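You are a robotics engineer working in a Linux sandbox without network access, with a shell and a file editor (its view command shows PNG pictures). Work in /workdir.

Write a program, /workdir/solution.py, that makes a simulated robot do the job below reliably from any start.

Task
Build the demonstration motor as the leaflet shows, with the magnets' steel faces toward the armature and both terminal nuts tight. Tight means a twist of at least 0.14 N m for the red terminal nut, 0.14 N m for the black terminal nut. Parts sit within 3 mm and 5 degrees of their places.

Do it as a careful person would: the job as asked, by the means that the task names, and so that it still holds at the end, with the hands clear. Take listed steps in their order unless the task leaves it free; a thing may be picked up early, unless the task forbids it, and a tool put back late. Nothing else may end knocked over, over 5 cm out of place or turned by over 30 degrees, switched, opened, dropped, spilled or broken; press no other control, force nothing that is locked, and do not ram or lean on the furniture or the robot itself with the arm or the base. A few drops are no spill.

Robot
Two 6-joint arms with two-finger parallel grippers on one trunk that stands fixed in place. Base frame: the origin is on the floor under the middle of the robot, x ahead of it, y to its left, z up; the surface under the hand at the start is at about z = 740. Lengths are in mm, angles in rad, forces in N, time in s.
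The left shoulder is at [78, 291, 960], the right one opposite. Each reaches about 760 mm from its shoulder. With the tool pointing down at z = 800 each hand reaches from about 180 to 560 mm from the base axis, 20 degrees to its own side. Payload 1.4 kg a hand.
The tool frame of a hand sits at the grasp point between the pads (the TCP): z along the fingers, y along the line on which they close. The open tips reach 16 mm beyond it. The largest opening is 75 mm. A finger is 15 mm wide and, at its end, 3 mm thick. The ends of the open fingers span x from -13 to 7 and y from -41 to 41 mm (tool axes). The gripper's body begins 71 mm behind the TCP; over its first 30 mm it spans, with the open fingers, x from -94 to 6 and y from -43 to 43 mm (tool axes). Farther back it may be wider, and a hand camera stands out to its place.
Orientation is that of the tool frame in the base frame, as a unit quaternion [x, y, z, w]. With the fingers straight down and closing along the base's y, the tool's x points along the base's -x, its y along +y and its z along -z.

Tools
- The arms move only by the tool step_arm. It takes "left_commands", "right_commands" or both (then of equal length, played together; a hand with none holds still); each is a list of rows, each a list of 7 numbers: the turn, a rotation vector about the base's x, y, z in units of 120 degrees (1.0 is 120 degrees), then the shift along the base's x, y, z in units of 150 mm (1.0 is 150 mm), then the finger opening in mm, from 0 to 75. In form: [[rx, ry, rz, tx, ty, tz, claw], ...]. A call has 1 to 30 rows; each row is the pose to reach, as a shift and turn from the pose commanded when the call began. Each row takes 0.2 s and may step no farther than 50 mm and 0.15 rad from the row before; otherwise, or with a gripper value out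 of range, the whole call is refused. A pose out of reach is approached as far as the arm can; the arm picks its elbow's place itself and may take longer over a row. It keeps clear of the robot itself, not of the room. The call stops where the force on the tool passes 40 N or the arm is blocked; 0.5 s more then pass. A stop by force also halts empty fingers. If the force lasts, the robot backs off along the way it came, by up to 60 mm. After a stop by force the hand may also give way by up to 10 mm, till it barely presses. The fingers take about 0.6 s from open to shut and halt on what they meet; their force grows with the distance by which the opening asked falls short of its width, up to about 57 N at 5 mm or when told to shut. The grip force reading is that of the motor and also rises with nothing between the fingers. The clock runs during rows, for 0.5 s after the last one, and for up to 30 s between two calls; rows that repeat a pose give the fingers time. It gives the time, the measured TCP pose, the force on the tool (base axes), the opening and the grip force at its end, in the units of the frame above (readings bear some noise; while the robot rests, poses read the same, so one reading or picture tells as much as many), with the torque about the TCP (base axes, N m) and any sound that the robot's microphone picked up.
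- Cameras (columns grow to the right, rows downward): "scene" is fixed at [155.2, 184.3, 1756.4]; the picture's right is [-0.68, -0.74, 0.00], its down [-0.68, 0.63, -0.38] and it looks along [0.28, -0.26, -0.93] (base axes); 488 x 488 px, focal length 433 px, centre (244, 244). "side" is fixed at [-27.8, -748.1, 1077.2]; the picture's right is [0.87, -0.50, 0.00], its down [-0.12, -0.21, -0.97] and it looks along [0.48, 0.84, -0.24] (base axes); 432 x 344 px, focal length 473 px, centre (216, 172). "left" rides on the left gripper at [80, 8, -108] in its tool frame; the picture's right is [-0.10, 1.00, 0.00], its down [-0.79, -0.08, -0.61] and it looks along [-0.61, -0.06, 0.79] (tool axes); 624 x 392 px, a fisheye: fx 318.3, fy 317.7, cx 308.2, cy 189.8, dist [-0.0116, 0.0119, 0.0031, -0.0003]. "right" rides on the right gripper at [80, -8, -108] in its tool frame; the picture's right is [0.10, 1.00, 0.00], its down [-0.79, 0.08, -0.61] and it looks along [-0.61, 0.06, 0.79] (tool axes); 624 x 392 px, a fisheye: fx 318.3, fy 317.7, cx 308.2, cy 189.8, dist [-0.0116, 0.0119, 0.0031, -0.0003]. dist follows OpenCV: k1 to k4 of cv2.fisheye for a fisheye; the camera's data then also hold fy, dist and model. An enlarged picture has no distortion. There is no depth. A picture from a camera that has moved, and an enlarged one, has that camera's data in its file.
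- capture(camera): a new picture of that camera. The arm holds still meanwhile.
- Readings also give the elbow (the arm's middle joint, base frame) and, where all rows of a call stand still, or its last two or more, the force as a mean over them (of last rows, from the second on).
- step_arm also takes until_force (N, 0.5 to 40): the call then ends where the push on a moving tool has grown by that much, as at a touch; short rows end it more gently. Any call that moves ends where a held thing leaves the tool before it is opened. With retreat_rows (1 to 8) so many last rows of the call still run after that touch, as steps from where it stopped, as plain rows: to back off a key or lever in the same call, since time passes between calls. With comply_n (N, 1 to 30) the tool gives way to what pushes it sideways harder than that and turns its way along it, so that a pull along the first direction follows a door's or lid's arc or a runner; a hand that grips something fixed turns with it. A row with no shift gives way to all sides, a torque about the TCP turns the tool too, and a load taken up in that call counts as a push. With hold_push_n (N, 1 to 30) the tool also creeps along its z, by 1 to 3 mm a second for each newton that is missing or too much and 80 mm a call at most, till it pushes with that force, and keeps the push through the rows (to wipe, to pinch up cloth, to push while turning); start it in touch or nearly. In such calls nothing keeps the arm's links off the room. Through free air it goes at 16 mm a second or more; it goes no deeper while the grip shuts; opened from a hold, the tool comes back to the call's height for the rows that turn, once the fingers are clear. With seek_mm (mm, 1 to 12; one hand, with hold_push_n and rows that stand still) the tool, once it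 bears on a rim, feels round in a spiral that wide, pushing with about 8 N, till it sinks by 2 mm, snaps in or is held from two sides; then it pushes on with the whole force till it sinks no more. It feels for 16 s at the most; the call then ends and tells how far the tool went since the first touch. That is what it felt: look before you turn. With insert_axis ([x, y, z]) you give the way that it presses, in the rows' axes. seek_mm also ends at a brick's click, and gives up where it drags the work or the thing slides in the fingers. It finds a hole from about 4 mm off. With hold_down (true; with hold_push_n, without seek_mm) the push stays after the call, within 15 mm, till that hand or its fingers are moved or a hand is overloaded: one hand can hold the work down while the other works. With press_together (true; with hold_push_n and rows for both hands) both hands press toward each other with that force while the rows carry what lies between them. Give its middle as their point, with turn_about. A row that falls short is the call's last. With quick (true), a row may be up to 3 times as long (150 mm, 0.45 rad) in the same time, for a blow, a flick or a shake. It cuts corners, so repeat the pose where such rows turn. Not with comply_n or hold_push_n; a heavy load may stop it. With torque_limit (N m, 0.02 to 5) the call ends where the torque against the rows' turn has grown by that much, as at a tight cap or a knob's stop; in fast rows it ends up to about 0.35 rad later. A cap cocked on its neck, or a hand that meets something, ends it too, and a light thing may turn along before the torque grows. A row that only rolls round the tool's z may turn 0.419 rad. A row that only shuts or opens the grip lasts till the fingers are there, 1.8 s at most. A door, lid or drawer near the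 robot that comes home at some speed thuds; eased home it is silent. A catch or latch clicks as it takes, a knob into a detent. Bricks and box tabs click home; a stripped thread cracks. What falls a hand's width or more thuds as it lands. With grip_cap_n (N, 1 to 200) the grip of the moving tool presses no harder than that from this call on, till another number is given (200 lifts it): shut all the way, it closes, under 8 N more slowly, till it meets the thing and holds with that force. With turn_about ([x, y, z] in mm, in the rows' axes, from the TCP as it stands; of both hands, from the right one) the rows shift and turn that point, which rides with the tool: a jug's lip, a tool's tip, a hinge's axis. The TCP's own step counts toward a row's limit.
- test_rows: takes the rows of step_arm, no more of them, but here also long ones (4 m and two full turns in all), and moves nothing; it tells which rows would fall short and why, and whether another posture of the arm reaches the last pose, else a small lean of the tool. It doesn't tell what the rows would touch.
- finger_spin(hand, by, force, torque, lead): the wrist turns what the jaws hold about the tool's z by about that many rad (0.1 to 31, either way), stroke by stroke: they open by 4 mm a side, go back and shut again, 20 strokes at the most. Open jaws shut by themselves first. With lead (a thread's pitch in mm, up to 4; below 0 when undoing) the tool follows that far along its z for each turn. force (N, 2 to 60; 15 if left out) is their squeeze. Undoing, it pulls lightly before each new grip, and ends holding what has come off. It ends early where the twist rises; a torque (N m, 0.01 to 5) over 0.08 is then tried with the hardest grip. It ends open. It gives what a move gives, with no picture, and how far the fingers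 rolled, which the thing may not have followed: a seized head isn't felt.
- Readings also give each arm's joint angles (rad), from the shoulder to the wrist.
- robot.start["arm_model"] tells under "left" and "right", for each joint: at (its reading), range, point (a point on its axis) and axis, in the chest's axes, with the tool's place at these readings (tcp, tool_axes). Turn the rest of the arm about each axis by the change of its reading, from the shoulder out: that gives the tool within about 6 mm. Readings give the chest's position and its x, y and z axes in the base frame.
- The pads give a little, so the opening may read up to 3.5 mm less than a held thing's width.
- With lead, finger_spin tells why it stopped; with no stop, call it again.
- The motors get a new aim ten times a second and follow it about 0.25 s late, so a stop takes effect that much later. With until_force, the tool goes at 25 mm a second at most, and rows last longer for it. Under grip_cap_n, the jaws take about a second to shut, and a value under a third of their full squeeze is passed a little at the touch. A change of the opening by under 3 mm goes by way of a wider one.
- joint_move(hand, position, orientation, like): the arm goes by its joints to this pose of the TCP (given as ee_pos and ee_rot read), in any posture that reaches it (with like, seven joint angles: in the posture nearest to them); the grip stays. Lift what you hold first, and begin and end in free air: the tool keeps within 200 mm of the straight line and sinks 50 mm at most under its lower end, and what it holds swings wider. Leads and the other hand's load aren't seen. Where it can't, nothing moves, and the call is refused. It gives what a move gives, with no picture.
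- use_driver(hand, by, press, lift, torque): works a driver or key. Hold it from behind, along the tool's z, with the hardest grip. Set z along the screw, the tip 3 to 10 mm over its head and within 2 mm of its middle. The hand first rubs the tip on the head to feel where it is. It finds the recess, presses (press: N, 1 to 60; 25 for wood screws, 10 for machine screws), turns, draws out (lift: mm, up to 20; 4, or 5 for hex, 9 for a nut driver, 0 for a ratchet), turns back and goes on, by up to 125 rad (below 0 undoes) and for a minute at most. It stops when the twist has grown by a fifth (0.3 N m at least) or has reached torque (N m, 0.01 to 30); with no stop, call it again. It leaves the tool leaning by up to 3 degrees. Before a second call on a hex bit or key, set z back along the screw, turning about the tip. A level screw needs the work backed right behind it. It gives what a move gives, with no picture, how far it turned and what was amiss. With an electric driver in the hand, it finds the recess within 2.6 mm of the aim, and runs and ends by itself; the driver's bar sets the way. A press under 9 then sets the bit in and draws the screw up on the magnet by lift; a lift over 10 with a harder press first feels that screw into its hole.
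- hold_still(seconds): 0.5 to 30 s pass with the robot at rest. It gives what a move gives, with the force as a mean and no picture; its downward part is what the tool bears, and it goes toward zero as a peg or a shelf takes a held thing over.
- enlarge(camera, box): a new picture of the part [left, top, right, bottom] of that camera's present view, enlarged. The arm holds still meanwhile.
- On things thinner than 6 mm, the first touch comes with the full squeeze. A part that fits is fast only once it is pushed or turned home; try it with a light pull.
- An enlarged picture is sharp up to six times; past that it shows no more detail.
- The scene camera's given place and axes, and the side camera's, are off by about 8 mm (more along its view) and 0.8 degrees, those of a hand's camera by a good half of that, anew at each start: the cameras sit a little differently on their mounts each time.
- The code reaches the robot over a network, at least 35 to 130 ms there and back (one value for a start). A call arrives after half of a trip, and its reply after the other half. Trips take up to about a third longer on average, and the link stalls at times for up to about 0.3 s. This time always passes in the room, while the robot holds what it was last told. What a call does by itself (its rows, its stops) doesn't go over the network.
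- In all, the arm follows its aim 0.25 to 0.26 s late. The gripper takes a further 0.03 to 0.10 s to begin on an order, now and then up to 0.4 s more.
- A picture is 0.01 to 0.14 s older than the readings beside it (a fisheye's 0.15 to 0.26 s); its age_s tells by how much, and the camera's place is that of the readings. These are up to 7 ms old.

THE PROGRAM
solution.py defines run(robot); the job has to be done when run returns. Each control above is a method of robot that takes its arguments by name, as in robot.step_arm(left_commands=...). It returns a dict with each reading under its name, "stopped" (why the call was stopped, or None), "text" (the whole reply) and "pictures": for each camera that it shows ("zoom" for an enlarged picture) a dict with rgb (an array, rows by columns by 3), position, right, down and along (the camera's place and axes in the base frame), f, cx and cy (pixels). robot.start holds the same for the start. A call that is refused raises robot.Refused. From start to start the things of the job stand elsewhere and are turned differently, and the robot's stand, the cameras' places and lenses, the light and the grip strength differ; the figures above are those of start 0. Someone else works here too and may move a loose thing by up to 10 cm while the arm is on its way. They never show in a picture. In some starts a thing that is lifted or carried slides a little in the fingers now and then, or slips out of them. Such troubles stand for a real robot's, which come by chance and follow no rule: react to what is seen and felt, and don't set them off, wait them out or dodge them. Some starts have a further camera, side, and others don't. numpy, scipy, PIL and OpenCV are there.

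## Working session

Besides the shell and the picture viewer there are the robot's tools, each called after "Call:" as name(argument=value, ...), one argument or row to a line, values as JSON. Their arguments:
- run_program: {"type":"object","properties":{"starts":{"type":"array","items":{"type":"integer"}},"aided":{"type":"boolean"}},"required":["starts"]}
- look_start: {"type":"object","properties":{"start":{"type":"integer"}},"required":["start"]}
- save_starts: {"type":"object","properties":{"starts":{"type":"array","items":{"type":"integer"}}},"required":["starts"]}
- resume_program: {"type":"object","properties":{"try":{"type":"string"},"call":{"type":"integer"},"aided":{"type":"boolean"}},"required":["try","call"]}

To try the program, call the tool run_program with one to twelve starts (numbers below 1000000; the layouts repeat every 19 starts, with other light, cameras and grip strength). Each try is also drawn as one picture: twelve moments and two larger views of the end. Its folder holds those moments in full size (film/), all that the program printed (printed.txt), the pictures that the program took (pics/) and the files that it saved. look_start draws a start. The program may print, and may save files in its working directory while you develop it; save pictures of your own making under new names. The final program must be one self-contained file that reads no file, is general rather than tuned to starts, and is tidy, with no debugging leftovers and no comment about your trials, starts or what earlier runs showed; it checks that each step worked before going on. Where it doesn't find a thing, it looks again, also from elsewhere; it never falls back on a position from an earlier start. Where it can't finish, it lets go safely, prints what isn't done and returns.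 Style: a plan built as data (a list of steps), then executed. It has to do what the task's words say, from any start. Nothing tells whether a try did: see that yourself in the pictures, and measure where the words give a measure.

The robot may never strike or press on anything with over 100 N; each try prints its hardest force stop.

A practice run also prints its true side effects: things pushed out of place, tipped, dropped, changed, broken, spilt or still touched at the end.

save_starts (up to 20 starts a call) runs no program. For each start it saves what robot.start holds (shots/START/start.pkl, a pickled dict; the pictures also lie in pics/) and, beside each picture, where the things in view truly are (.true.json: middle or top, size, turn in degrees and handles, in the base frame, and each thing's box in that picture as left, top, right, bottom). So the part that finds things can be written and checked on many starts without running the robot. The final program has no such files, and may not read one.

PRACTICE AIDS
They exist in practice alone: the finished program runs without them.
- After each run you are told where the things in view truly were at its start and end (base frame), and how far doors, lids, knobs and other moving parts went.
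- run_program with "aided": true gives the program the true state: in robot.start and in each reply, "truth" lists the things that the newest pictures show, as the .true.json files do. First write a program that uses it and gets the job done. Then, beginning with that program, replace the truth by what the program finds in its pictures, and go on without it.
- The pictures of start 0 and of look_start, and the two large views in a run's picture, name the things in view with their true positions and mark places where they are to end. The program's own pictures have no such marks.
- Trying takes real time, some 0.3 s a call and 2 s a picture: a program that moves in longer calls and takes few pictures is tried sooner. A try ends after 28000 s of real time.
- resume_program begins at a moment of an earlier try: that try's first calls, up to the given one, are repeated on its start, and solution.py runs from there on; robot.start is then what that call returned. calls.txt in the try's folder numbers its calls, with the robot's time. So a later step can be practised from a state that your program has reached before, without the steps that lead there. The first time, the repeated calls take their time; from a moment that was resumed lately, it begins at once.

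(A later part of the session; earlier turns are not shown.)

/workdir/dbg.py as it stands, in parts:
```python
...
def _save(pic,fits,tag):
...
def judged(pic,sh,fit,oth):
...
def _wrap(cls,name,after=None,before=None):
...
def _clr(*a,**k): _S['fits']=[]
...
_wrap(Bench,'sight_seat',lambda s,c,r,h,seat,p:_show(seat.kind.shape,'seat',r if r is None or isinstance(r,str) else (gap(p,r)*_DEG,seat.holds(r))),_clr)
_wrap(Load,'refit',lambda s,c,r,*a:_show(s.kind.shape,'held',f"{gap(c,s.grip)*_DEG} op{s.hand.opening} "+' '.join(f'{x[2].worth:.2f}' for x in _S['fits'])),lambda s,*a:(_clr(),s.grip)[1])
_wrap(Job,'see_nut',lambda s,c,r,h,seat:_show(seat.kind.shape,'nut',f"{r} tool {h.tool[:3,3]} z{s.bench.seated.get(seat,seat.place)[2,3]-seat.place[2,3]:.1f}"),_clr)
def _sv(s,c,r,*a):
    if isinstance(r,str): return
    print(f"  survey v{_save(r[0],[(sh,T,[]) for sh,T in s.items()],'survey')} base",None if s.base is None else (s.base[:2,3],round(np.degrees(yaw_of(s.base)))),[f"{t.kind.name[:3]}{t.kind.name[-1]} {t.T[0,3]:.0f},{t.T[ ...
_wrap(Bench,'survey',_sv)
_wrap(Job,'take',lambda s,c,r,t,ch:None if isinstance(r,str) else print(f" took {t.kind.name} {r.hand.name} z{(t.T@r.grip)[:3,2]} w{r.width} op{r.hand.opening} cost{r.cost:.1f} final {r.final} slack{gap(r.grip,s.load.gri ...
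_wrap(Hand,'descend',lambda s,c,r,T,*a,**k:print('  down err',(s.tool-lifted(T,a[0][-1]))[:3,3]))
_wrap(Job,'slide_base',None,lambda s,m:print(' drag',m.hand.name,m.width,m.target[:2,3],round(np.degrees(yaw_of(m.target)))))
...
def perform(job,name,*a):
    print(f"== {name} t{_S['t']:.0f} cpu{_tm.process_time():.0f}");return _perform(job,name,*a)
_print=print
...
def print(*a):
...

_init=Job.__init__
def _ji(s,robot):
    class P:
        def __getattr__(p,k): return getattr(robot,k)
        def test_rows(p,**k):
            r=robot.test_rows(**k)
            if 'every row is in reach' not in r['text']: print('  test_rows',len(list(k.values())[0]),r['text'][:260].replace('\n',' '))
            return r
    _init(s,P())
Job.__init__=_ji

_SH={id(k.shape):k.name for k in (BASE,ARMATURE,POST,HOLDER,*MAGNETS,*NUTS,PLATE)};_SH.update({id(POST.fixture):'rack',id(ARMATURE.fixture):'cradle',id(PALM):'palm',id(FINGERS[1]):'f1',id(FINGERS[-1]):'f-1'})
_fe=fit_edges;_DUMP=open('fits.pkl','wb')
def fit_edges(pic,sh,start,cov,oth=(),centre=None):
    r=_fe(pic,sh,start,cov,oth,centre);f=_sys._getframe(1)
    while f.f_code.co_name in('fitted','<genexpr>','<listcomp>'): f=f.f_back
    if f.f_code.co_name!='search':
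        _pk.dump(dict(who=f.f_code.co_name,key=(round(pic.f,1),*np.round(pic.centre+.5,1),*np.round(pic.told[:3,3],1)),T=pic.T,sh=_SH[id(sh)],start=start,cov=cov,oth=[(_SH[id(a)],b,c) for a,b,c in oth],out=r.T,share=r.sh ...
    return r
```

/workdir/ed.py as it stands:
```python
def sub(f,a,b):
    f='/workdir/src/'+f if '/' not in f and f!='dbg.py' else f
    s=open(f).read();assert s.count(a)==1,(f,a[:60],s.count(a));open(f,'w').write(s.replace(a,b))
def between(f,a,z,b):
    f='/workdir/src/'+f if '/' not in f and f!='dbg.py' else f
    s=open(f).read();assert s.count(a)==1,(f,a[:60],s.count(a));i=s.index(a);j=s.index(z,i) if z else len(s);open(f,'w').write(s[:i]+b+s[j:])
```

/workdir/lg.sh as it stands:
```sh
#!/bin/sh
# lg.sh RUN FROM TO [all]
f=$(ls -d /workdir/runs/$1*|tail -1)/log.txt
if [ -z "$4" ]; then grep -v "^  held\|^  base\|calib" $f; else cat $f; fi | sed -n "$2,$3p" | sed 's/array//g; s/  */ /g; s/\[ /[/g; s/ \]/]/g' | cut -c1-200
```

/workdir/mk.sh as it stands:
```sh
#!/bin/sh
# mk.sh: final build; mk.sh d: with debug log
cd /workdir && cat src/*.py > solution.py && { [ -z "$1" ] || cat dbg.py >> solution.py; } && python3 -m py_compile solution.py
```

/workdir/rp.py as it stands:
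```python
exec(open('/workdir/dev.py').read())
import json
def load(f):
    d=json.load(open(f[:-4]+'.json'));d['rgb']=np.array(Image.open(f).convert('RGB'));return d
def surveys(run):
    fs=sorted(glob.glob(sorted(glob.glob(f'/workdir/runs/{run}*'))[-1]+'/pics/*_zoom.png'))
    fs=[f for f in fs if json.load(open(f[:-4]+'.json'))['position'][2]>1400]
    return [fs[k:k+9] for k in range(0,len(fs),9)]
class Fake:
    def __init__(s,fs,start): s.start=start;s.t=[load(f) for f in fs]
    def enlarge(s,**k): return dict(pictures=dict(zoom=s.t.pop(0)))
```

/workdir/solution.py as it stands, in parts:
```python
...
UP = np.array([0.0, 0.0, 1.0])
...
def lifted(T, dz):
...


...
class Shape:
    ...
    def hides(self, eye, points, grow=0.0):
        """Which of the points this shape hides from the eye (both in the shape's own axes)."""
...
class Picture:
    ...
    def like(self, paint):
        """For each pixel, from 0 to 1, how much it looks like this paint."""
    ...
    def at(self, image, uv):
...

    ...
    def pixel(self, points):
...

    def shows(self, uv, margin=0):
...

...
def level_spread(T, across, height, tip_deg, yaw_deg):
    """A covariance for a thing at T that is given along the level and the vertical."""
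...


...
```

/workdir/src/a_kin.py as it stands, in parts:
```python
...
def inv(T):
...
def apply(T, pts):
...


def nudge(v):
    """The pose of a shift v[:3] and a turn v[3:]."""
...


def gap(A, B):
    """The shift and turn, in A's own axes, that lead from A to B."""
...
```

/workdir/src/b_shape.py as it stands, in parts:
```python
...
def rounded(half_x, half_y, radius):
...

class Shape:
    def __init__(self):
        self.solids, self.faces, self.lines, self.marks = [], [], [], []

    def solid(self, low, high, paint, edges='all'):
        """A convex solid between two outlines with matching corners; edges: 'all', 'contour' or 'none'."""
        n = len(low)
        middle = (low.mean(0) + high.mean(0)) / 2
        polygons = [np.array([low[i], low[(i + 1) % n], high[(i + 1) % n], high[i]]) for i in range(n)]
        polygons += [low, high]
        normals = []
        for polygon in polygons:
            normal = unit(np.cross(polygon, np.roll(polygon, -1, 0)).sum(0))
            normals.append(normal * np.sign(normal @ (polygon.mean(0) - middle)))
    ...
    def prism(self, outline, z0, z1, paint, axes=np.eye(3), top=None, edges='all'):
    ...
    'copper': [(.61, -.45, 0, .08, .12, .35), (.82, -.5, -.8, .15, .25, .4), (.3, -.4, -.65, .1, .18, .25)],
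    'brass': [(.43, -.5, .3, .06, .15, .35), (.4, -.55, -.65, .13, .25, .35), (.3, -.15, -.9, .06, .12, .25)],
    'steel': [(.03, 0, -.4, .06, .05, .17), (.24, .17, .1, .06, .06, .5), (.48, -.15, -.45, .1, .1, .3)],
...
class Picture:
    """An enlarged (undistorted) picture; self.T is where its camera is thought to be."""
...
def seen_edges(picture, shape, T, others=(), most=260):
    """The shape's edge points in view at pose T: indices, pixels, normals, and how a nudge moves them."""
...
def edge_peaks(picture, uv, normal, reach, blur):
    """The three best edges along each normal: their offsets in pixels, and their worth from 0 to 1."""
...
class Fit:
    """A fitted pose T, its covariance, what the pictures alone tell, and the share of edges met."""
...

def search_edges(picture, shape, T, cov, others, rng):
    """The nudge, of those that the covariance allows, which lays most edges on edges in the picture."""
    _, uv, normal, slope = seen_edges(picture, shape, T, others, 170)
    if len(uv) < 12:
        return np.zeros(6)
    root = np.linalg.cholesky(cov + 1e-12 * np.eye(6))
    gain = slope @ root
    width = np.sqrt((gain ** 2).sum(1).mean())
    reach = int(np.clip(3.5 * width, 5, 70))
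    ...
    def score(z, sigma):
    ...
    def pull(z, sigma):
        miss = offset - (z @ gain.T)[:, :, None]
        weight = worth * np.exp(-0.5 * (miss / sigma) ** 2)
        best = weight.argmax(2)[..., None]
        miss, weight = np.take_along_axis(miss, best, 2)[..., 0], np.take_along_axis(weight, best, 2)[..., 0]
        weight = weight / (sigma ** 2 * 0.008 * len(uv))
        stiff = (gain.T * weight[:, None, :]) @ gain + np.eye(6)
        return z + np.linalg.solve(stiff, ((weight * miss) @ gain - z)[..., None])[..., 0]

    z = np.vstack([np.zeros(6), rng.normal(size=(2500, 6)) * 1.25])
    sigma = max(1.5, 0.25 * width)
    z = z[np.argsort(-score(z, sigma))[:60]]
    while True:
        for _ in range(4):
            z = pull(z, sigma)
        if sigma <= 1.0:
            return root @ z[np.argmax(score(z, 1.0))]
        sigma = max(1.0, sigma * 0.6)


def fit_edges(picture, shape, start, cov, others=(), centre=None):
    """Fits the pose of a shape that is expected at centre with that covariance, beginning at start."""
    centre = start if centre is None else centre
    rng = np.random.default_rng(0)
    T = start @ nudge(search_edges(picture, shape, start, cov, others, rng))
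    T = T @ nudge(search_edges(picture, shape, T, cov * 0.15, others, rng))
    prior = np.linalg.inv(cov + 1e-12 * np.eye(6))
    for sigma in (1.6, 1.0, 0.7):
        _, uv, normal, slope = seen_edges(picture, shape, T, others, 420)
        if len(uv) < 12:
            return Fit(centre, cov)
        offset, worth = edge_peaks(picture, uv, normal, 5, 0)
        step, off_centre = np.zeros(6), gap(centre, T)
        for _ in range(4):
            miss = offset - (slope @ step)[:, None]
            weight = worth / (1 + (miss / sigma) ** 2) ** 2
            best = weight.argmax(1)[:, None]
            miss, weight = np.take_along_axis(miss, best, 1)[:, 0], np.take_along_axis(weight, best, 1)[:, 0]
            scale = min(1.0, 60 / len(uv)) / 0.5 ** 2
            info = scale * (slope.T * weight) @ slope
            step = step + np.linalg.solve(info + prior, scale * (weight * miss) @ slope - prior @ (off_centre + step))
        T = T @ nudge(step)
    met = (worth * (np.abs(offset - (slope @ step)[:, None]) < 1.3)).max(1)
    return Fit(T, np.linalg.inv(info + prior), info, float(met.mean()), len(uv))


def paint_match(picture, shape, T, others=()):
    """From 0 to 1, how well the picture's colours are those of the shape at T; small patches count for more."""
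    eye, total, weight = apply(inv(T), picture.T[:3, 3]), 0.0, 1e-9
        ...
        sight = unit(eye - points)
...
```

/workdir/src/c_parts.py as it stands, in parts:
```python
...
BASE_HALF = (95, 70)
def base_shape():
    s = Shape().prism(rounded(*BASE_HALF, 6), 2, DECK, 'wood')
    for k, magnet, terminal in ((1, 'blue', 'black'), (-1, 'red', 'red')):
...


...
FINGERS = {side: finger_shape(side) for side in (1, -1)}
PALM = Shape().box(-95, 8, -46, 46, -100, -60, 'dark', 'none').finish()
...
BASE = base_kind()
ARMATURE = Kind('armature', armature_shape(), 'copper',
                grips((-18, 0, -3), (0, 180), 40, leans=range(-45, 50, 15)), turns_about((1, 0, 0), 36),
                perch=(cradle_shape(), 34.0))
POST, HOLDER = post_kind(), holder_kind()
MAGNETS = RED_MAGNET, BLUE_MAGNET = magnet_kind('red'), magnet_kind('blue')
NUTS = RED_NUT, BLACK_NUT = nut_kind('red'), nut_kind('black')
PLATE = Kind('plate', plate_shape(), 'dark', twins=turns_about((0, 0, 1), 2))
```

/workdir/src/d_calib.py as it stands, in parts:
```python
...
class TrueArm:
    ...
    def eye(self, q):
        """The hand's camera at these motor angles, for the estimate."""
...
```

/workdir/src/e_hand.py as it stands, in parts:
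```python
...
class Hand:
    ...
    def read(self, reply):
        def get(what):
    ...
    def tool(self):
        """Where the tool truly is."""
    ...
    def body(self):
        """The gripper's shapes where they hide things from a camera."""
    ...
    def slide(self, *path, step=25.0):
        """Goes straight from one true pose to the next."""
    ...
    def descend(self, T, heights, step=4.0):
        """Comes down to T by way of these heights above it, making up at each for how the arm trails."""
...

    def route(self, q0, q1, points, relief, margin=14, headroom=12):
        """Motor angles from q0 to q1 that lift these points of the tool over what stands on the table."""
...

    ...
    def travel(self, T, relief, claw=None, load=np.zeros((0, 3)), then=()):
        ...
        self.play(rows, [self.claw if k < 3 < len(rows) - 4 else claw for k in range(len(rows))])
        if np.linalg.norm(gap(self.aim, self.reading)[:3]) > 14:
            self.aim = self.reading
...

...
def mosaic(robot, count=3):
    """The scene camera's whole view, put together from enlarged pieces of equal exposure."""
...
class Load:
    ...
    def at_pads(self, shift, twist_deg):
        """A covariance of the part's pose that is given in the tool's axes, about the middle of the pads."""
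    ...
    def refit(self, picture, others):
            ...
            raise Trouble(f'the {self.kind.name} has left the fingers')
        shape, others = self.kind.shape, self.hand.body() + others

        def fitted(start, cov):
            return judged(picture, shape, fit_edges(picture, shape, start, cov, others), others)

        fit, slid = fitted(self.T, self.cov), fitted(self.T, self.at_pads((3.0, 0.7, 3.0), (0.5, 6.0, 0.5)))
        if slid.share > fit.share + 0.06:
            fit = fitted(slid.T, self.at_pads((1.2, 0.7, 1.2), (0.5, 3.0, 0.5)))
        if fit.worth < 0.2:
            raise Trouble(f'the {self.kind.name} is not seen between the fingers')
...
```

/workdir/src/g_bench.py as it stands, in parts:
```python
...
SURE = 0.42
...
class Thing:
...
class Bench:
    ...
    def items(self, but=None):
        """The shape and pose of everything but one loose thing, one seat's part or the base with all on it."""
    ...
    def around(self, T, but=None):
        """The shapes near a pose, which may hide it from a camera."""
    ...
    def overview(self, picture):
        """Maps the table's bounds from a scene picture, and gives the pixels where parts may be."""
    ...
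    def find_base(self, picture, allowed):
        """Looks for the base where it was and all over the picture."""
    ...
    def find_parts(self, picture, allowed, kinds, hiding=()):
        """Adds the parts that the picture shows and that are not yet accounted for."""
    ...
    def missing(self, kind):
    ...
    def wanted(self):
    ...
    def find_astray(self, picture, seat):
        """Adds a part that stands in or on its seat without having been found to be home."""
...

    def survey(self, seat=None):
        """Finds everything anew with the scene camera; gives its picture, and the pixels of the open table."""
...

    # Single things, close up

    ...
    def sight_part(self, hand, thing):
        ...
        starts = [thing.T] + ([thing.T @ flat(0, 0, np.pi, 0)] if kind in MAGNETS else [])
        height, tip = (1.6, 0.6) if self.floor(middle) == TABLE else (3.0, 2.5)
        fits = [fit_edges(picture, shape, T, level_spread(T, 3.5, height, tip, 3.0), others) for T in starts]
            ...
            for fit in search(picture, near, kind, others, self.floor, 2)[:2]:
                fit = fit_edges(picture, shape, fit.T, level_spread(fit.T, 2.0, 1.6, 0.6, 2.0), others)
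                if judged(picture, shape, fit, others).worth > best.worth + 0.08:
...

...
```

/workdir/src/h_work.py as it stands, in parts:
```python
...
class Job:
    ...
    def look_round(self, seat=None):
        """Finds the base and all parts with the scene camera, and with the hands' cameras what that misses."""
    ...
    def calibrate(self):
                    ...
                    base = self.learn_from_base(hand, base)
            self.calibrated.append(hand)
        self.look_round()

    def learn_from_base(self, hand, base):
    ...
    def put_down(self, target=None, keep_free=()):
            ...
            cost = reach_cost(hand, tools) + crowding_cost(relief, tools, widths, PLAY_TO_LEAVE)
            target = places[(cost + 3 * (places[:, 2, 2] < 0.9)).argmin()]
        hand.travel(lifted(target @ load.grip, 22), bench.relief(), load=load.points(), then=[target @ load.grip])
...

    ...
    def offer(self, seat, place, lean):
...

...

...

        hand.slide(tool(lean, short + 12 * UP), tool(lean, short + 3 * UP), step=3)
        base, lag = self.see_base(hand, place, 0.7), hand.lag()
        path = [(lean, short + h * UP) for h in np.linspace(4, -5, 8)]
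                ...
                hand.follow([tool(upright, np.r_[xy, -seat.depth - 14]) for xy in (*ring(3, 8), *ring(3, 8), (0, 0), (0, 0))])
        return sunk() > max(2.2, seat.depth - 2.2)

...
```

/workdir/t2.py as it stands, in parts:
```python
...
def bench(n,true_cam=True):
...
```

View /workdir/pics/m.png

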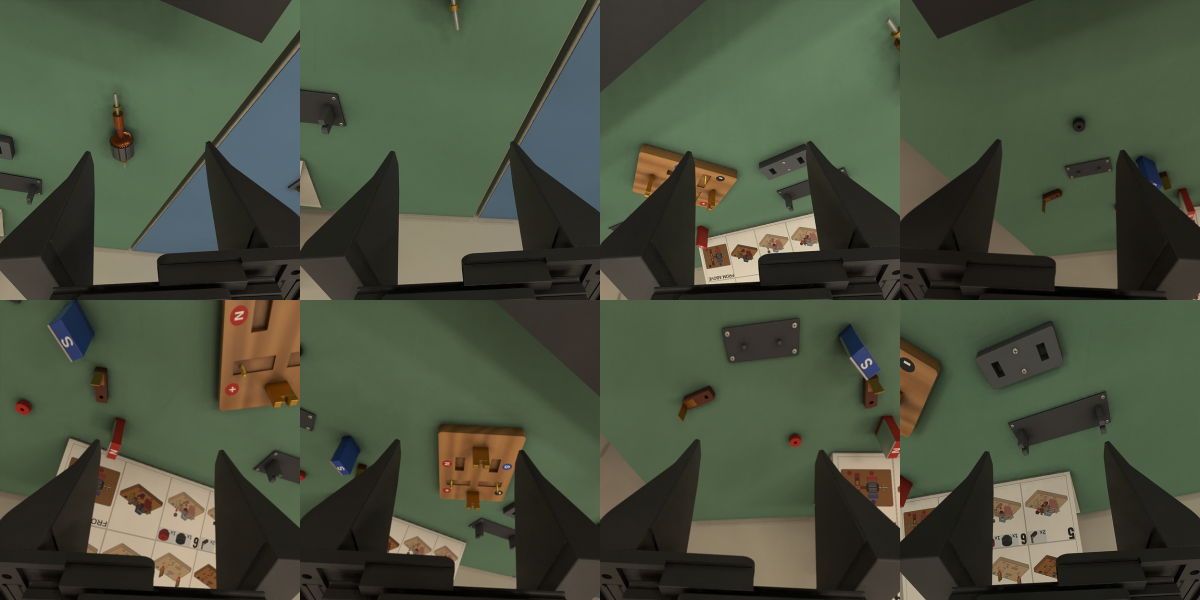

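```bash
cd /workdir; python3 - <<'E'
from ed import *
between('dbg.py','_init=Job.__init__','_SH=','''_init=Job.__init__
def _ji(s,robot):
    global JOB;JOB=s;rec=open('replies.pkl','wb');_pk.dump(dict(robot.start),rec)
    class P:
        start=robot.start
        def __getattr__(p,name):
            def call(**k):
                try: r=getattr(robot,name)(**k)
                except robot.Refused as e: _pk.dump((name,str(e)),rec);rec.flush();raise
                _pk.dump((name,dict(r,pictures={c:dict(d,rgb=None) for c,d in r.get('pictures',{}).items()})),rec);rec.flush();_S['call']=_S.get('call',0)+1
                if name=='test_rows' and 'every row is in reach' not in r['text']: print('  test_rows',len(list(k.values())[0]),r['text'][r['text'].find('('):][:130].replace('\\n',' '))
                if r.get('stopped'): print('  STOP',r['stopped'][:150])
                if 'sound' in r['text'] or 'heard' in r['text']: print('  SOUND',[l for l in r['text'].split('\\n') if 'sound' in l or 'heard' in l])
                return r
            return call
    _init(s,P())
Job.__init__=_ji
def _tr(s,c,r,T,*a,**k):
    e=(s.reading-s.aim)[:3,3]
    if np.linalg.norm(e)>9: print('  travel lag',e)
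_wrap(Hand,'travel',_tr)
def _fp(s,c,r,pic,al,kinds,*a):
    if pic.T[2,3]<1400: print(f"  sweep v{_save(pic,[(sh,T,[]) for sh,T in s.items()],'sweep')} c{_S['call']} wanted",[k.name for k in s.wanted()])
_wrap(Bench,'find_parts',_fp)

''')
sub('dbg.py','''print(f"== {name} t{_S['t']:.0f}''','''print(f"== {name} c{_S.get('call')} t{_S['t']:.0f}''')
sub('dbg.py',"""'survey')} base",""","""'survey')} c{_S['call']} base",""")
# fits: tolerance follows the zoom
sub('b_shape.py','''class Shape:
    def __init__(self):
        self.solids,''','''class Shape:
    """slop is how far, in mm, the true edges may be from the model's."""

    def __init__(self, slop=0.22):
        self.slop = slop
        self.solids,''')
sub('c_parts.py',"s = Shape().prism(rounded(*BASE_HALF","s = Shape(0.1).prism(rounded(*BASE_HALF")
sub('b_shape.py','''def search_edges(picture, shape, T, cov, others, rng):''','''def blur_of(picture, shape, T):
    """How many pixels an edge may be off although the pose is right."""
    return max(1.0, shape.slop * picture.f / np.linalg.norm(apply(T, shape.middle) - picture.T[:3, 3]))


def search_edges(picture, shape, T, cov, others, rng):''')
between('b_shape.py','    z = np.vstack([np.zeros(6), rng.normal(size=(2500','def paint_match(','''    z = np.vstack([np.zeros(6), rng.normal(size=(2500, 6)) * 1.25])
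    blur = blur_of(picture, shape, T)
    sigma = max(1.5 * blur, 0.25 * width)
    z = z[np.argsort(-score(z, sigma))[:60]]
    while True:
        for _ in range(4):
            z = pull(z, sigma)
        if sigma <= blur:
            return root @ z[np.argmax(score(z, blur))]
        sigma = max(blur, sigma * 0.6)


def fit_edges(picture, shape, start, cov, others=(), centre=None):
    """Fits the pose of a shape that is expected at centre with that covariance, beginning at start."""
    centre = start if centre is None else centre
    rng = np.random.default_rng(0)
    T = start @ nudge(search_edges(picture, shape, start, cov, others, rng))
    T = T @ nudge(search_edges(picture, shape, T, cov * 0.15, others, rng))
    prior, blur = np.linalg.inv(cov + 1e-12 * np.eye(6)), blur_of(picture, shape, T)
    for sigma in blur * np.array([1.6, 1.0, 0.7]):
        _, uv, normal, slope = seen_edges(picture, shape, T, others, 420)
        if len(uv) < 12:
            return Fit(centre, cov)
        offset, worth = edge_peaks(picture, uv, normal, min(8, int(5 * blur)), 0)
        step, off_centre = np.zeros(6), gap(centre, T)
        for _ in range(4):
            miss = offset - (slope @ step)[:, None]
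            weight = worth / (1 + (miss / sigma) ** 2) ** 2
            best = weight.argmax(1)[:, None]
            miss, weight = np.take_along_axis(miss, best, 1)[:, 0], np.take_along_axis(weight, best, 1)[:, 0]
            scale = min(1.0, 60 / len(uv)) / (0.5 * blur ** 2) ** 2
            info = scale * (slope.T * weight) @ slope
            step = step + np.linalg.solve(info + prior, scale * (weight * miss) @ slope - prior @ (off_centre + step))
        T = T @ nudge(step)
    met = (worth * (np.abs(offset - (slope @ step)[:, None]) < 1.3 * blur)).max(1)
    return Fit(T, np.linalg.inv(info + prior), info, float(met.mean()), len(uv))


''')
E
cat > ft.py <<'E'
exec(open('/workdir/rp.py').read())
SH={k.name:k.shape for k in (BASE,ARMATURE,POST,HOLDER,*MAGNETS,*NUTS,PLATE)};SH.update({'rack':POST.fixture,'cradle':ARMATURE.fixture,'palm':PALM,'f1':FINGERS[1],'f-1':FINGERS[-1]})
DEG=np.array([1,1,1,57.3,57.3,57.3])
def entries(run):
    for r in sorted(glob.glob(f'/workdir/runs/{run}*')):
        ix={}
        for f in glob.glob(r+'/pics/*_zoom.json'):
            j=json.load(open(f));ix.setdefault((round(j['f'],1),round(j['cx'],1),round(j['cy'],1),*np.round(j['position'],1)),f[:-4]+'png')
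        h=open(r+'/fits.pkl','rb')
        while True:
            try: e=pickle.load(h)
            except EOFError: break
            e['file']=ix.get(tuple(e['key']));e['run']=os.path.basename(r);e['shape']=SH[e['sh']];e['others']=[(SH[a],b,c) for a,b,c in e['oth']]
            if e['file']: yield e
def pic(e):
    p=Picture(load(e['file']));p.T=e['T'];return p
E
cat > t12.py <<'E'
exec(open('/workdir/ft.py').read())
np.set_printoptions(precision=1);last=None
for e in entries('027'):
    if e['who'] in('sight_part','refit') and (e['v']<22 or e['v']>38 or '44' in e['run']):
        p=pic(e);f=judged(p,e['shape'],fit_edges(p,e['shape'],e['start'],e['cov'],e['others']),e['others'])
        if e['file']!=last: print('\n',e['v'],e['who'][:6],e['sh'][:4],end=' ')
        last=e['file'];print(f"| {e['share']:.2f}>{f.share:.2f}",(gap(e['start'],f.T)*DEG)[:5] if e['who']=='refit' else (round(e['out'][2,3],1),round(f.T[2,3],1)),end=' ')
E
python3 t12.py | sed 's/  */ /g; s/np.float64//g' | cut -c1-150
```

```text
 10 sight_ post | 0.66>0.71 ((744.5), (744.8)) | 0.69>0.71 ((744.9), (744.7)) | 0.66>0.71 ((744.3), (744.3)) 
 11 refit post | 0.78>0.78 [-0.1 1.2 -0. 0.2 -0. ] | 0.79>0.79 [-0.1 0.5 1.7 2.2 -0.1] 
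 13 refit post | 0.67>0.65 [-0.1 0. 0. 0.1 0.1] | 0.74>0.74 [-0.2 -0.9 2.2 2.4 -0. ] | 0.74>0.75 [-0. -0.1 0.2 0.1 0. ] 
 15 refit post | 0.72>0.72 [ 0. 0. 0.1 0.1 -0. ] | 0.70>0.72 [ 0. -0.1 0.2 0.2 -0. ] 
 17 refit post | 0.66>0.68 [ 0.1 0.1 -0. 0.1 -0.1] | 0.64>0.66 [ 0.1 -0.3 -1.1 -2. 0. ] 
 19 refit post | 0.68>0.73 [ 0.1 -0. 0. -0. -0.1] | 0.73>0.75 [ 0. -0.7 0.4 -0.2 -0.1] 
 21 refit post | 0.71>0.71 [-0.1 -0.1 -0. -0. 0.1] | 0.71>0.71 [-0.1 -0.1 0.1 -0. 0.1] 
 40 sight_ post | 0.79>0.81 ((740.3), (740.3)) 
 41 refit post | 0.71>0.74 [-0.7 0.3 0.1 0.4 1. ] | 0.72>0.74 [-0.5 0.3 0.4 0.4 1.3] 
 42 refit post | 0.70>0.76 [ 0.3 0.2 0. 0.3 -0.2] | 0.70>0.76 [ 0.3 0.2 -0.1 0.3 -1.1] 
 43 refit post | 0.68>0.79 [-0.8 0.3 -0.2 0.2 0.7] | 0.69>0.78 [-0.5 0.3 0.3 0.2 1.1] 
 44 refit post | 0.78>0.81 [ 0. -0. 0.1 0.1 -0. ] | 0.75>0.80 [0.4 0. 0.6 0.2 0.2] 
 46 sight_ post | 0.78>0.81 ((740.2), (740.3)) 
 47 refit post | 0.73>0.73 [ 1.6 -0.3 0.1 -0.4 -1.2] | 0.73>0.74 [ 1.4 -0.3 0.4 -0.4 -1.5] 
 48 refit post | 0.69>0.67 [ 1.1 -0.3 -0. -0.3 -0.5] | 0.69>0.75 [ 1.5 -0.3 0.2 -0.3 -1.3] 
 49 refit post | 0.69>0.79 [ 1.5 -0.3 -0.1 -0.3 -0.8] | 0.69>0.76 [ 1.4 -0.3 0.3 -0.3 -1.3] 
 50 refit post | 0.78>0.80 [-0. 0. 0.1 -0. 0. ] | 0.72>0.79 [-0.5 0. 0.7 -0.1 -0.2] 
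 52 sight_ post | 0.79>0.82 ((739.8), (739.8)) 
 53 refit post | 0.72>0.72 [ 0.8 -0.1 0.4 -0.2 -1.2] | 0.72>0.73 [ 0.4 -0.1 0.8 -0.2 -1.6] 
 54 refit post | 0.59>0.75 [ 1.1 -0.1 -0.1 -0. -0.7] | 0.68>0.74 [ 0.6 -0.2 0.5 -0.2 -1.3] | 0.68>0.73 [ 0. -0. -0. -0. 0.] 
 55 refit post | 0.59>0.73 [ 1.2 -0.1 -0.2 -0. -0.7] | 0.68>0.73 [ 0.6 -0.2 0.6 -0.1 -1.3] | 0.67>0.72 [ 0. -0. -0.1 -0. 0. ] 
 56 refit post | 0.76>0.80 [-0. 0. 0.1 -0. 0. ] | 0.70>0.80 [-0.3 0. 0.4 -0.1 -0.1] 
 12 sight_ post | 0.85>0.82 ((744.3), (744.4)) 
 13 refit post | 0.88>0.88 [ 0.3 0.1 -0.8 -0.5 -0.2] | 0.83>0.85 [ 0.3 -0. -2.6 1.9 -0.2] 
 15 refit post | 0.82>0.82 [ 0. -0.1 -0. -0.1 -0. ] | 0.79>0.80 [ 0. 0.1 -1.7 2.5 -0.1] 
 19 sight_ post | 0.84>0.88 ((744.2), (744.4)) 
 20 refit post | 0.83>0.83 [-0.3 -1.4 -1.1 0.1 0.1] | 0.88>0.88 [-0.3 -1.2 0.4 2.3 0.1] 
 22 refit post | 0.76>0.76 [-0. 0.2 -0.1 0. 0.1] | 0.80>0.82 [-0. 0.2 1.5 2.1 -0. ] 
 26 sight_ arma | 0.68>0.68 ((771.8), (771.8)) | 0.68>0.68 ((771.8), (771.8)) | 0.34>0.34 ((771.8), (771.8)) 
 27 refit arma | 0.70>0.70 [ 0.2 -0. 0.2 0. 0.2] | 0.70>0.70 [ 0.2 -0. 0.2 0. 0.2] 
 28 refit arma | 0.65>0.65 [ 0. -0. -0. 0. 0.1] | 0.66>0.66 [-0.1 0. -0.2 0. 0.1] 
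```

```bash
cd /workdir; python3 - <<'E'
exec(open('/workdir/ft.py').read())
for e in entries('027_start43'):
    if e['v'] in (11,41,47,53) and e['who']=='refit' and e['cov'][0,0]<3:
        p=pic(e);p.like('brass');P,n,_=e['shape'].skin['brass'];eye=apply(inv(e['out']),p.T[:3,3]);k=((eye-P)*n).sum(1)>0
        for a,b,c in e['others']: k&=~a.hides(apply(inv(b),p.T[:3,3]),apply(inv(b)@e['out'],P),c)
        t=p.at(p.tints,p.pixel(apply(e['out'],P[k])));print(np.percentile(t,(25,50,75),axis=0).T.round(2).tolist())
E
python3 - <<'E'
from ed import *
sub('e_hand.py','fit.share + 0.06','fit.share + 0.14')
sub('e_hand.py','if fit.worth < 0.2:','if fit.share < 0.4:')
sub('e_hand.py','''        def fitted(start, cov):
            return judged(picture, shape, fit_edges(picture, shape, start, cov, others), others)

        fit, slid = fitted(self.T, self.cov), fitted(self.T, self.at_pads((3.0, 0.7, 3.0), (0.5, 6.0, 0.5)))
''','''        fit = fit_edges(picture, shape, self.T, self.cov, others)
        slid = fit_edges(picture, shape, self.T, self.at_pads((3.0, 0.7, 3.0), (0.5, 6.0, 0.5)), others)
''')
sub('e_hand.py','fit = fitted(slid.T, self.at_pads((1.2, 0.7, 1.2), (0.5, 3.0, 0.5)))','fit = fit_edges(picture, shape, slid.T, self.at_pads((1.2, 0.7, 1.2), (0.5, 3.0, 0.5)), others)')
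sub('e_hand.py',"others = self.kind.shape, self.hand.body() + others\n\n","others = self.kind.shape, self.hand.body() + others\n")
sub('e_hand.py','[:3]) > 14:','[:3]) > 28:')
sub('e_hand.py','margin=14, headroom=12)','margin=14, headroom=18)')
sub('g_bench.py','height, tip = (1.6, 0.6)','height, tip = (1.0, 0.5)')
sub('g_bench.py','level_spread(fit.T, 2.0, 1.6, 0.6, 2.0)','level_spread(fit.T, 2.0, height, tip, 2.0)')
between('g_bench.py','    def survey(self','    # Single things','''    def find_again(self, picture, allowed, thing):
        """Keeps a thing that still lies where it did, or whose place the picture does not show."""
        shape, others = thing.kind.shape, self.around(thing.T)
        uv = picture.pixel(apply(thing.T, shape.corners))
        fit = fit_edges(picture, shape, thing.T, level_spread(thing.T, 2.0, 0.6, 0.3, 3.0), others)
        if judged(picture, shape, fit, others).worth > SURE:
            self.loose.append(Thing(thing.kind, fit.T))
        elif (picture.at(allowed, uv) & picture.shows(uv)).mean() < 0.7:
            self.loose.append(thing)

    def survey(self, seat=None):
        """Finds everything anew with the scene camera; gives its picture, and the pixels of the open table."""
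        picture = mosaic(self.robot)
        allowed = self.overview(picture)
        known, self.loose = self.loose, []
        self.fixtures = [item for item in self.fixtures if item[0] is not PLATE.shape]
        self.find_base(picture, allowed)
        for thing in known:
            self.find_again(picture, allowed, thing)
        if seat and self.base is not None and self.missing(seat.kind):
            self.find_astray(picture, seat)
        self.find_parts(picture, allowed, [PLATE] + self.wanted())
        return picture, allowed

''')
sub('h_work.py','''            self.calibrated.append(hand)
        self.look_round()''','''            self.calibrated.append(hand)
        bench.loose, bench.fixtures = [], []
        self.look_round()''')
sub('h_work.py','''            target = places[(cost + 3 * (places[:, 2, 2] < 0.9)).argmin()]''','''            target = places[(cost + 3 * (places[:, 2, 2] < 0.9) + np.abs(places[:, 1, 3]) / 300).argmin()]''')
sub('h_work.py','''        hand.slide(tool(lean, short + 12 * UP), tool(lean, short + 3 * UP), step=3)
''','''        hand.descend(tool(lean, short), (13, 5.5), step=3)
''')
sub('h_work.py','max(2.2, seat.depth - 2.2)','max(2.2, seat.depth - 3.2)')
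sub('dbg.py',"""f"{gap(c,s.grip)*_DEG} op{s.hand.opening} "+' '.join(f'{x[2].worth:.2f}' for x in _S['fits'])),lambda s,*a:(_clr(),s.grip)[1])""","""f"{gap(c,s.grip)*_DEG} op{s.hand.opening} "+' '.join(f'{x[2].share:.2f}' for x in _S['fits'])),lambda s,*a:(_clr(),s.grip)[1])""")
sub('dbg.py',"""    if f.f_code.co_name!='search':""","""    if f.f_code.co_name=='refit': r.worth=r.share*(len(_S['fits'])!=1)+(len(_S['fits'])==2);_S['fits'].append((pic,sh,r,oth))
    if f.f_code.co_name!='search':""")
sub('dbg.py',"""lambda s,c,r,T,*a,**k:print('  down err',(s.tool-lifted(T,a[0][-1]))[:3,3]))""","""lambda s,c,r,T,*a,**k:np.linalg.norm((s.tool-lifted(T,a[0][-1]))[:3,3])>2.8 and print('  down err',(s.tool-lifted(T,a[0][-1]))[:3,3]))""")
E
cat > replay.py <<'E'
# exec this, then: replay('028_start44', stop_call, current=False) -> namespace with JOB
exec(open('/workdir/rp.py').read())
class Stop(BaseException): pass
class Replay:
    class Refused(Exception): pass
    def __init__(s,r,stop):
        s.h=open(r+'/replies.pkl','rb');s.start=pickle.load(s.h);s.z=sorted(glob.glob(r+'/pics/*_zoom.png'),key=lambda f:int(os.path.basename(f).split('_')[0]));s.n=0;s.stop=stop
    def __getattr__(s,name):
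        def call(**k):
            if s.n>=s.stop: raise Stop()
            try: n,r=pickle.load(s.h)
            except EOFError: raise Stop()
            if n!=name: print('DIVERGED at',s.n,n,name);raise Stop()
            if isinstance(r,str): raise s.Refused(r)
            s.n+=1;s.last=(k,r)
            if n=='enlarge': r['pictures']['zoom']['rgb']=np.array(Image.open(s.z.pop(0)).convert('RGB'))
            return r
        return call
def replay(run,stop,patch=None):
    r=sorted(glob.glob(f'/workdir/runs/{run}*'))[-1];os.makedirs('/tmp/rp',exist_ok=True);os.chdir('/tmp/rp')
    g={};exec(compile(open(r+'/solution.py').read(),'sol','exec'),g)
    if patch: patch(g)
    R=Replay(r,stop);g['R']=R
    try: g['run'](R)
    except Stop as e:
        tb=e.__traceback__;g['frames']={}
        while tb: g['frames'][tb.tb_frame.f_code.co_name]=tb.tb_frame.f_locals;tb=tb.tb_next
    os.chdir('/workdir');return g
E
```

```text
[[0.47, 0.5, 0.56], [-0.87, -0.5, -0.23], [-0.62, -0.45, -0.38]]
[[0.46, 0.49, 0.55], [-0.9, -0.45, -0.24], [-0.64, -0.52, -0.37]]
[[0.68, 0.75, 0.76], [-1.23, -1.2, -0.92], [-0.66, -0.62, -0.59]]
[[0.69, 0.75, 0.76], [-1.27, -1.22, -0.86], [-0.65, -0.62, -0.58]]
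[[0.7, 0.74, 0.76], [-1.28, -1.24, -1.1], [-0.65, -0.62, -0.59]]
```

```bash
cd /workdir; python3 - <<'E'
from ed import *
sub('b_shape.py',"(.3, -.15, -.9, .06, .12, .25)],","(.3, -.15, -.9, .06, .12, .25),\n              (.68, -1.1, -.6, .1, .2, .3)],")
E
./mk.sh d
```

```text
(no output)
```

Call:
run_program(
  starts=[43,44,45,46,47,48],
)

```text
start 43: the program ran to its end; ended at 1065 s after 494 calls; force stops 0; side effects: none; picture: runs/028_start43/film.png
truly, at the start (base frame, mm): motor base middle [373.0, -17.0, 760.0], turned 10.0 degrees; armature middle [590.0, 215.0, 774.0], turned -90.0 degrees; bearing post middle [470.0, 230.0, 771.0], turned -90.0 degrees; red field magnet middle [446.0, -239.0, 770.0], turned -62.0 degrees; brush holder middle [639.0, 28.0, 762.0], turned -117.0 degrees; bearing post middle [470.0, 170.0, 771.0], turned -90.0 degrees; blue field magnet middle [567.0, -108.0, 770.0], turned 146.0 degrees; brush holder middle [457.0, -177.0, 762.0], turned 140.0 degrees; red terminal nut middle [567.0, -323.0, 747.0], turned 13.0 degrees; black terminal nut middle [555.0, -171.0, 747.0], turned 3.0 degrees
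truly, at the end (base frame, mm): motor base middle [373.0, -17.0, 760.0], turned 9.0 degrees; armature middle [373.0, -17.0, 796.0], turned 9.0 degrees; bearing post middle [436.0, -6.0, 777.0], turned -170.0 degrees; red field magnet middle [356.0, -52.0, 783.0], turned 9.0 degrees; brush holder middle [412.0, -43.0, 781.0], turned 10.0 degrees; bearing post middle [310.0, -27.0, 777.0], turned -171.0 degrees; blue field magnet middle [347.0, 11.0, 783.0], turned -170.0 degrees; brush holder middle [402.0, 21.0, 781.0], turned -170.0 degrees; red terminal nut middle [414.0, -57.0, 779.0], turned 5.0 degrees; black terminal nut middle [399.0, 34.0, 779.0], turned 0.0 degrees
The motor is built and both nuts are tight.

start 44: the program ran to its end; ended at 1464 s after 707 calls; force stops 0; side effects: none; picture: runs/028_start44/film.png
truly, at the start (base frame, mm): motor base middle [461.0, -84.0, 760.0], turned 14.0 degrees; armature middle [590.0, 165.0, 774.0], turned -90.0 degrees; bearing post middle [470.0, 180.0, 771.0], turned -90.0 degrees; red field magnet middle [617.0, -196.0, 770.0], turned 179.0 degrees; brush holder middle [533.0, -479.0, 762.0], turned -163.0 degrees; bearing post middle [470.0, 120.0, 771.0], turned -90.0 degrees; blue field magnet middle [481.0, -272.0, 770.0], turned -139.0 degrees; brush holder middle [550.0, -235.0, 762.0], turned 103.0 degrees; red terminal nut middle [630.0, -339.0, 747.0], turned -49.0 degrees; black terminal nut middle [354.0, -371.0, 747.0], turned 23.0 degrees
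truly, at the end (base frame, mm): motor base middle [398.0, -57.0, 760.0], turned 30.0 degrees; armature middle [399.0, -56.0, 796.0], turned 30.0 degrees; bearing post middle [454.0, -24.0, 777.0], turned 31.0 degrees; red field magnet middle [396.0, -95.0, 783.0], turned 30.0 degrees; brush holder middle [444.0, -67.0, 781.0], turned 30.0 degrees; bearing post middle [343.0, -89.0, 777.0], turned -149.0 degrees; blue field magnet middle [363.0, -40.0, 783.0], turned -149.0 degrees; brush holder middle [412.0, -12.0, 781.0], turned -149.0 degrees; red terminal nut middle [451.0, -79.0, 779.0], turned -19.0 degrees; black terminal nut middle [404.0, 0.0, 779.0], turned 149.0 degrees
stand a post in the slot by the studs: the post does not go into its seat
screw the black nut tight on the minus stud: the black nut is not where it was
screw the black nut tight on the minus stud: the black nut is not down on its brush holder
The motor is built and both nuts are tight.

start 45: the program ran to its end; ended at 2569 s after 1426 calls; force stops 0; side effects: none; picture: runs/028_start45/film.png
truly, at the start (base frame, mm): motor base middle [398.0, -11.0, 760.0], turned 4.0 degrees; armature middle [640.0, 165.0, 774.0], turned -90.0 degrees; bearing post middle [520.0, 180.0, 771.0], turned -90.0 degrees; red field magnet middle [508.0, -272.0, 770.0], turned -46.0 degrees; brush holder middle [618.0, -187.0, 762.0], turned -8.0 degrees; bearing post middle [520.0, 120.0, 771.0], turned -90.0 degrees; blue field magnet middle [396.0, -314.0, 770.0], turned -153.0 degrees; brush holder middle [559.0, -122.0, 762.0], turned 11.0 degrees; red terminal nut middle [551.0, -209.0, 747.0], turned 174.0 degrees; black terminal nut middle [474.0, -136.0, 747.0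], turned -135.0 degrees
truly, at the end (base frame, mm): motor base middle [373.0, -53.0, 760.0], turned 25.0 degrees; armature middle [374.0, -52.0, 796.0], turned 25.0 degrees; bearing post middle [431.0, -26.0, 777.0], turned -155.0 degrees; red field magnet middle [367.0, -91.0, 783.0], turned 25.0 degrees; brush holder middle [418.0, -67.0, 781.0], turned 25.0 degrees; bearing post middle [316.0, -79.0, 777.0], turned -155.0 degrees; blue field magnet middle [340.0, -33.0, 783.0], turned -155.0 degrees; brush holder middle [391.0, -10.0, 781.0], turned -154.0 degrees; red terminal nut middle [424.0, -80.0, 779.0], turned -103.0 degrees; black terminal nut middle [385.0, 3.0, 779.0], turned -132.0 degrees
stand the blue magnet at S: the blue magnet does not stay in its seat
stand the blue magnet at S: the blue magnet does not stay in its seat
stand the blue magnet at S: the blue magnet does not stay in its seat
stand the blue magnet at S: the blue magnet does not stay in its seat
The motor is built and both nuts are tight.

start 46: the program ran to its end; ended at 1254 s after 568 calls; force stops 0; side effects: none; picture: runs/028_start46/film.png
truly, at the start (base frame, mm): motor base middle [413.0, -43.0, 760.0], turned 81.0 degrees; armature middle [590.0, 215.0, 774.0], turned -90.0 degrees; bearing post middle [470.0, 230.0, 771.0], turned -90.0 degrees; red field magnet middle [585.0, -105.0, 770.0], turned -57.0 degrees; brush holder middle [541.0, 64.0, 762.0], turned 129.0 degrees; bearing post middle [470.0, 170.0, 771.0], turned -90.0 degrees; blue field magnet middle [565.0, 4.0, 770.0], turned -55.0 degrees; brush holder middle [349.0, -437.0, 762.0], turned -164.0 degrees; red terminal nut middle [706.0, -267.0, 747.0], turned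 -139.0 degrees; black terminal nut middle [551.0, -299.0, 747.0], turned 113.0 degrees
truly, at the end (base frame, mm): motor base middle [346.0, -46.0, 760.0], turned 42.0 degrees; armature middle [346.0, -46.0, 796.0], turned 42.0 degrees; bearing post middle [393.0, -4.0, 777.0], turned -138.0 degrees; red field magnet middle [351.0, -85.0, 783.0], turned 42.0 degrees; brush holder middle [392.0, -47.0, 781.0], turned 42.0 degrees; bearing post middle [298.0, -89.0, 777.0], turned -138.0 degrees; blue field magnet middle [308.0, -38.0, 783.0], turned -137.0 degrees; brush holder middle [350.0, 0.0, 781.0], turned -138.0 degrees; red terminal nut middle [402.0, -57.0, 779.0], turned -86.0 degrees; black terminal nut middle [340.0, 10.0, 779.0], turned 23.0 degrees
screw the black nut tight on the minus stud: the black nut is not down on its brush holder
The motor is built and both nuts are tight.

start 47: the program ran to its end; ended at 222 s after 162 calls; force stops 0; side effects: none; picture: runs/028_start47/film.png
truly, at the start (base frame, mm): motor base middle [394.0, -55.0, 760.0], turned -162.0 degrees; armature middle [640.0, 115.0, 774.0], turned -90.0 degrees; bearing post middle [520.0, 130.0, 771.0], turned -90.0 degrees; red field magnet middle [396.0, -195.0, 770.0], turned 51.0 degrees; brush holder middle [673.0, -308.0, 762.0], turned 42.0 degrees; bearing post middle [520.0, 70.0, 771.0], turned -90.0 degrees; blue field magnet middle [674.0, -393.0, 770.0], turned -142.0 degrees; brush holder middle [413.0, -370.0, 762.0], turned 9.0 degrees; red terminal nut middle [546.0, -343.0, 747.0], turned -92.0 degrees; black terminal nut middle [620.0, -236.0, 747.0], turned -119.0 degrees
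truly, at the end (base frame, mm): motor base middle [355.0, -2.0, 760.0], turned -143.0 degrees; armature middle [640.0, 115.0, 774.0], turned -90.0 degrees; bearing post middle [304.0, -40.0, 777.0], turned -143.0 degrees; red field magnet middle [396.0, -195.0, 770.0], turned 51.0 degrees; brush holder middle [673.0, -308.0, 762.0], turned 42.0 degrees; bearing post middle [473.0, 22.0, 753.0], turned -133.0 degrees; blue field magnet middle [674.0, -393.0, 770.0], turned -142.0 degrees; brush holder middle [413.0, -370.0, 762.0], turned 9.0 degrees; red terminal nut middle [546.0, -343.0, 747.0], turned -92.0 degrees; black terminal nut middle [620.0, -236.0, 747.0], turned -119.0 degrees
stand a post in the other slot: stopped in row 11 (left hand): the held thing left the tool; the commanded pose is now the measured one
stand a post in the other slot: no grip reaches the post
stand a post in the other slot: no grip reaches the post
stand a post in the other slot: no grip reaches the post
stand a post in the other slot: no grip reaches the post
stand a post in the other slot: no grip reaches the post
Not done: stand a post in the other slot; lay the armature in the posts; stand the blue magnet at S; stand the red magnet at N; put a brush holder on the minus stud; put a brush holder on the plus stud; screw the black nut tight on the minus stud; screw the red nut tight on the plus stud; take the hands clear

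start 48: the program ran to its end; ended at 1148 s after 553 calls; force stops 0; side effects: none; picture: runs/028_start48/film.png
truly, at the start (base frame, mm): motor base middle [357.0, 109.0, 760.0], turned 10.0 degrees; armature middle [590.0, 315.0, 774.0], turned -90.0 degrees; bearing post middle [470.0, 330.0, 771.0], turned -90.0 degrees; red field magnet middle [526.0, 111.0, 770.0], turned 2.0 degrees; brush holder middle [557.0, -377.0, 762.0], turned -143.0 degrees; bearing post middle [470.0, 270.0, 771.0], turned -90.0 degrees; blue field magnet middle [393.0, -109.0, 770.0], turned 12.0 degrees; brush holder middle [557.0, -57.0, 762.0], turned -56.0 degrees; red terminal nut middle [592.0, -252.0, 747.0], turned -50.0 degrees; black terminal nut middle [446.0, -39.0, 747.0], turned -29.0 degrees
truly, at the end (base frame, mm): motor base middle [357.0, 109.0, 760.0], turned 11.0 degrees; armature middle [356.0, 110.0, 796.0], turned 11.0 degrees; bearing post middle [294.0, 98.0, 777.0], turned -169.0 degrees; red field magnet middle [342.0, 74.0, 783.0], turned 10.0 degrees; brush holder middle [385.0, 147.0, 781.0], turned -169.0 degrees; bearing post middle [420.0, 121.0, 777.0], turned -169.0 degrees; blue field magnet middle [330.0, 137.0, 783.0], turned -169.0 degrees; brush holder middle [396.0, 85.0, 781.0], turned 11.0 degrees; red terminal nut middle [399.0, 70.0, 779.0], turned -27.0 degrees; black terminal nut middle [382.0, 161.0, 779.0], turned -120.0 degrees
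The motor is built and both nuts are tight.
```

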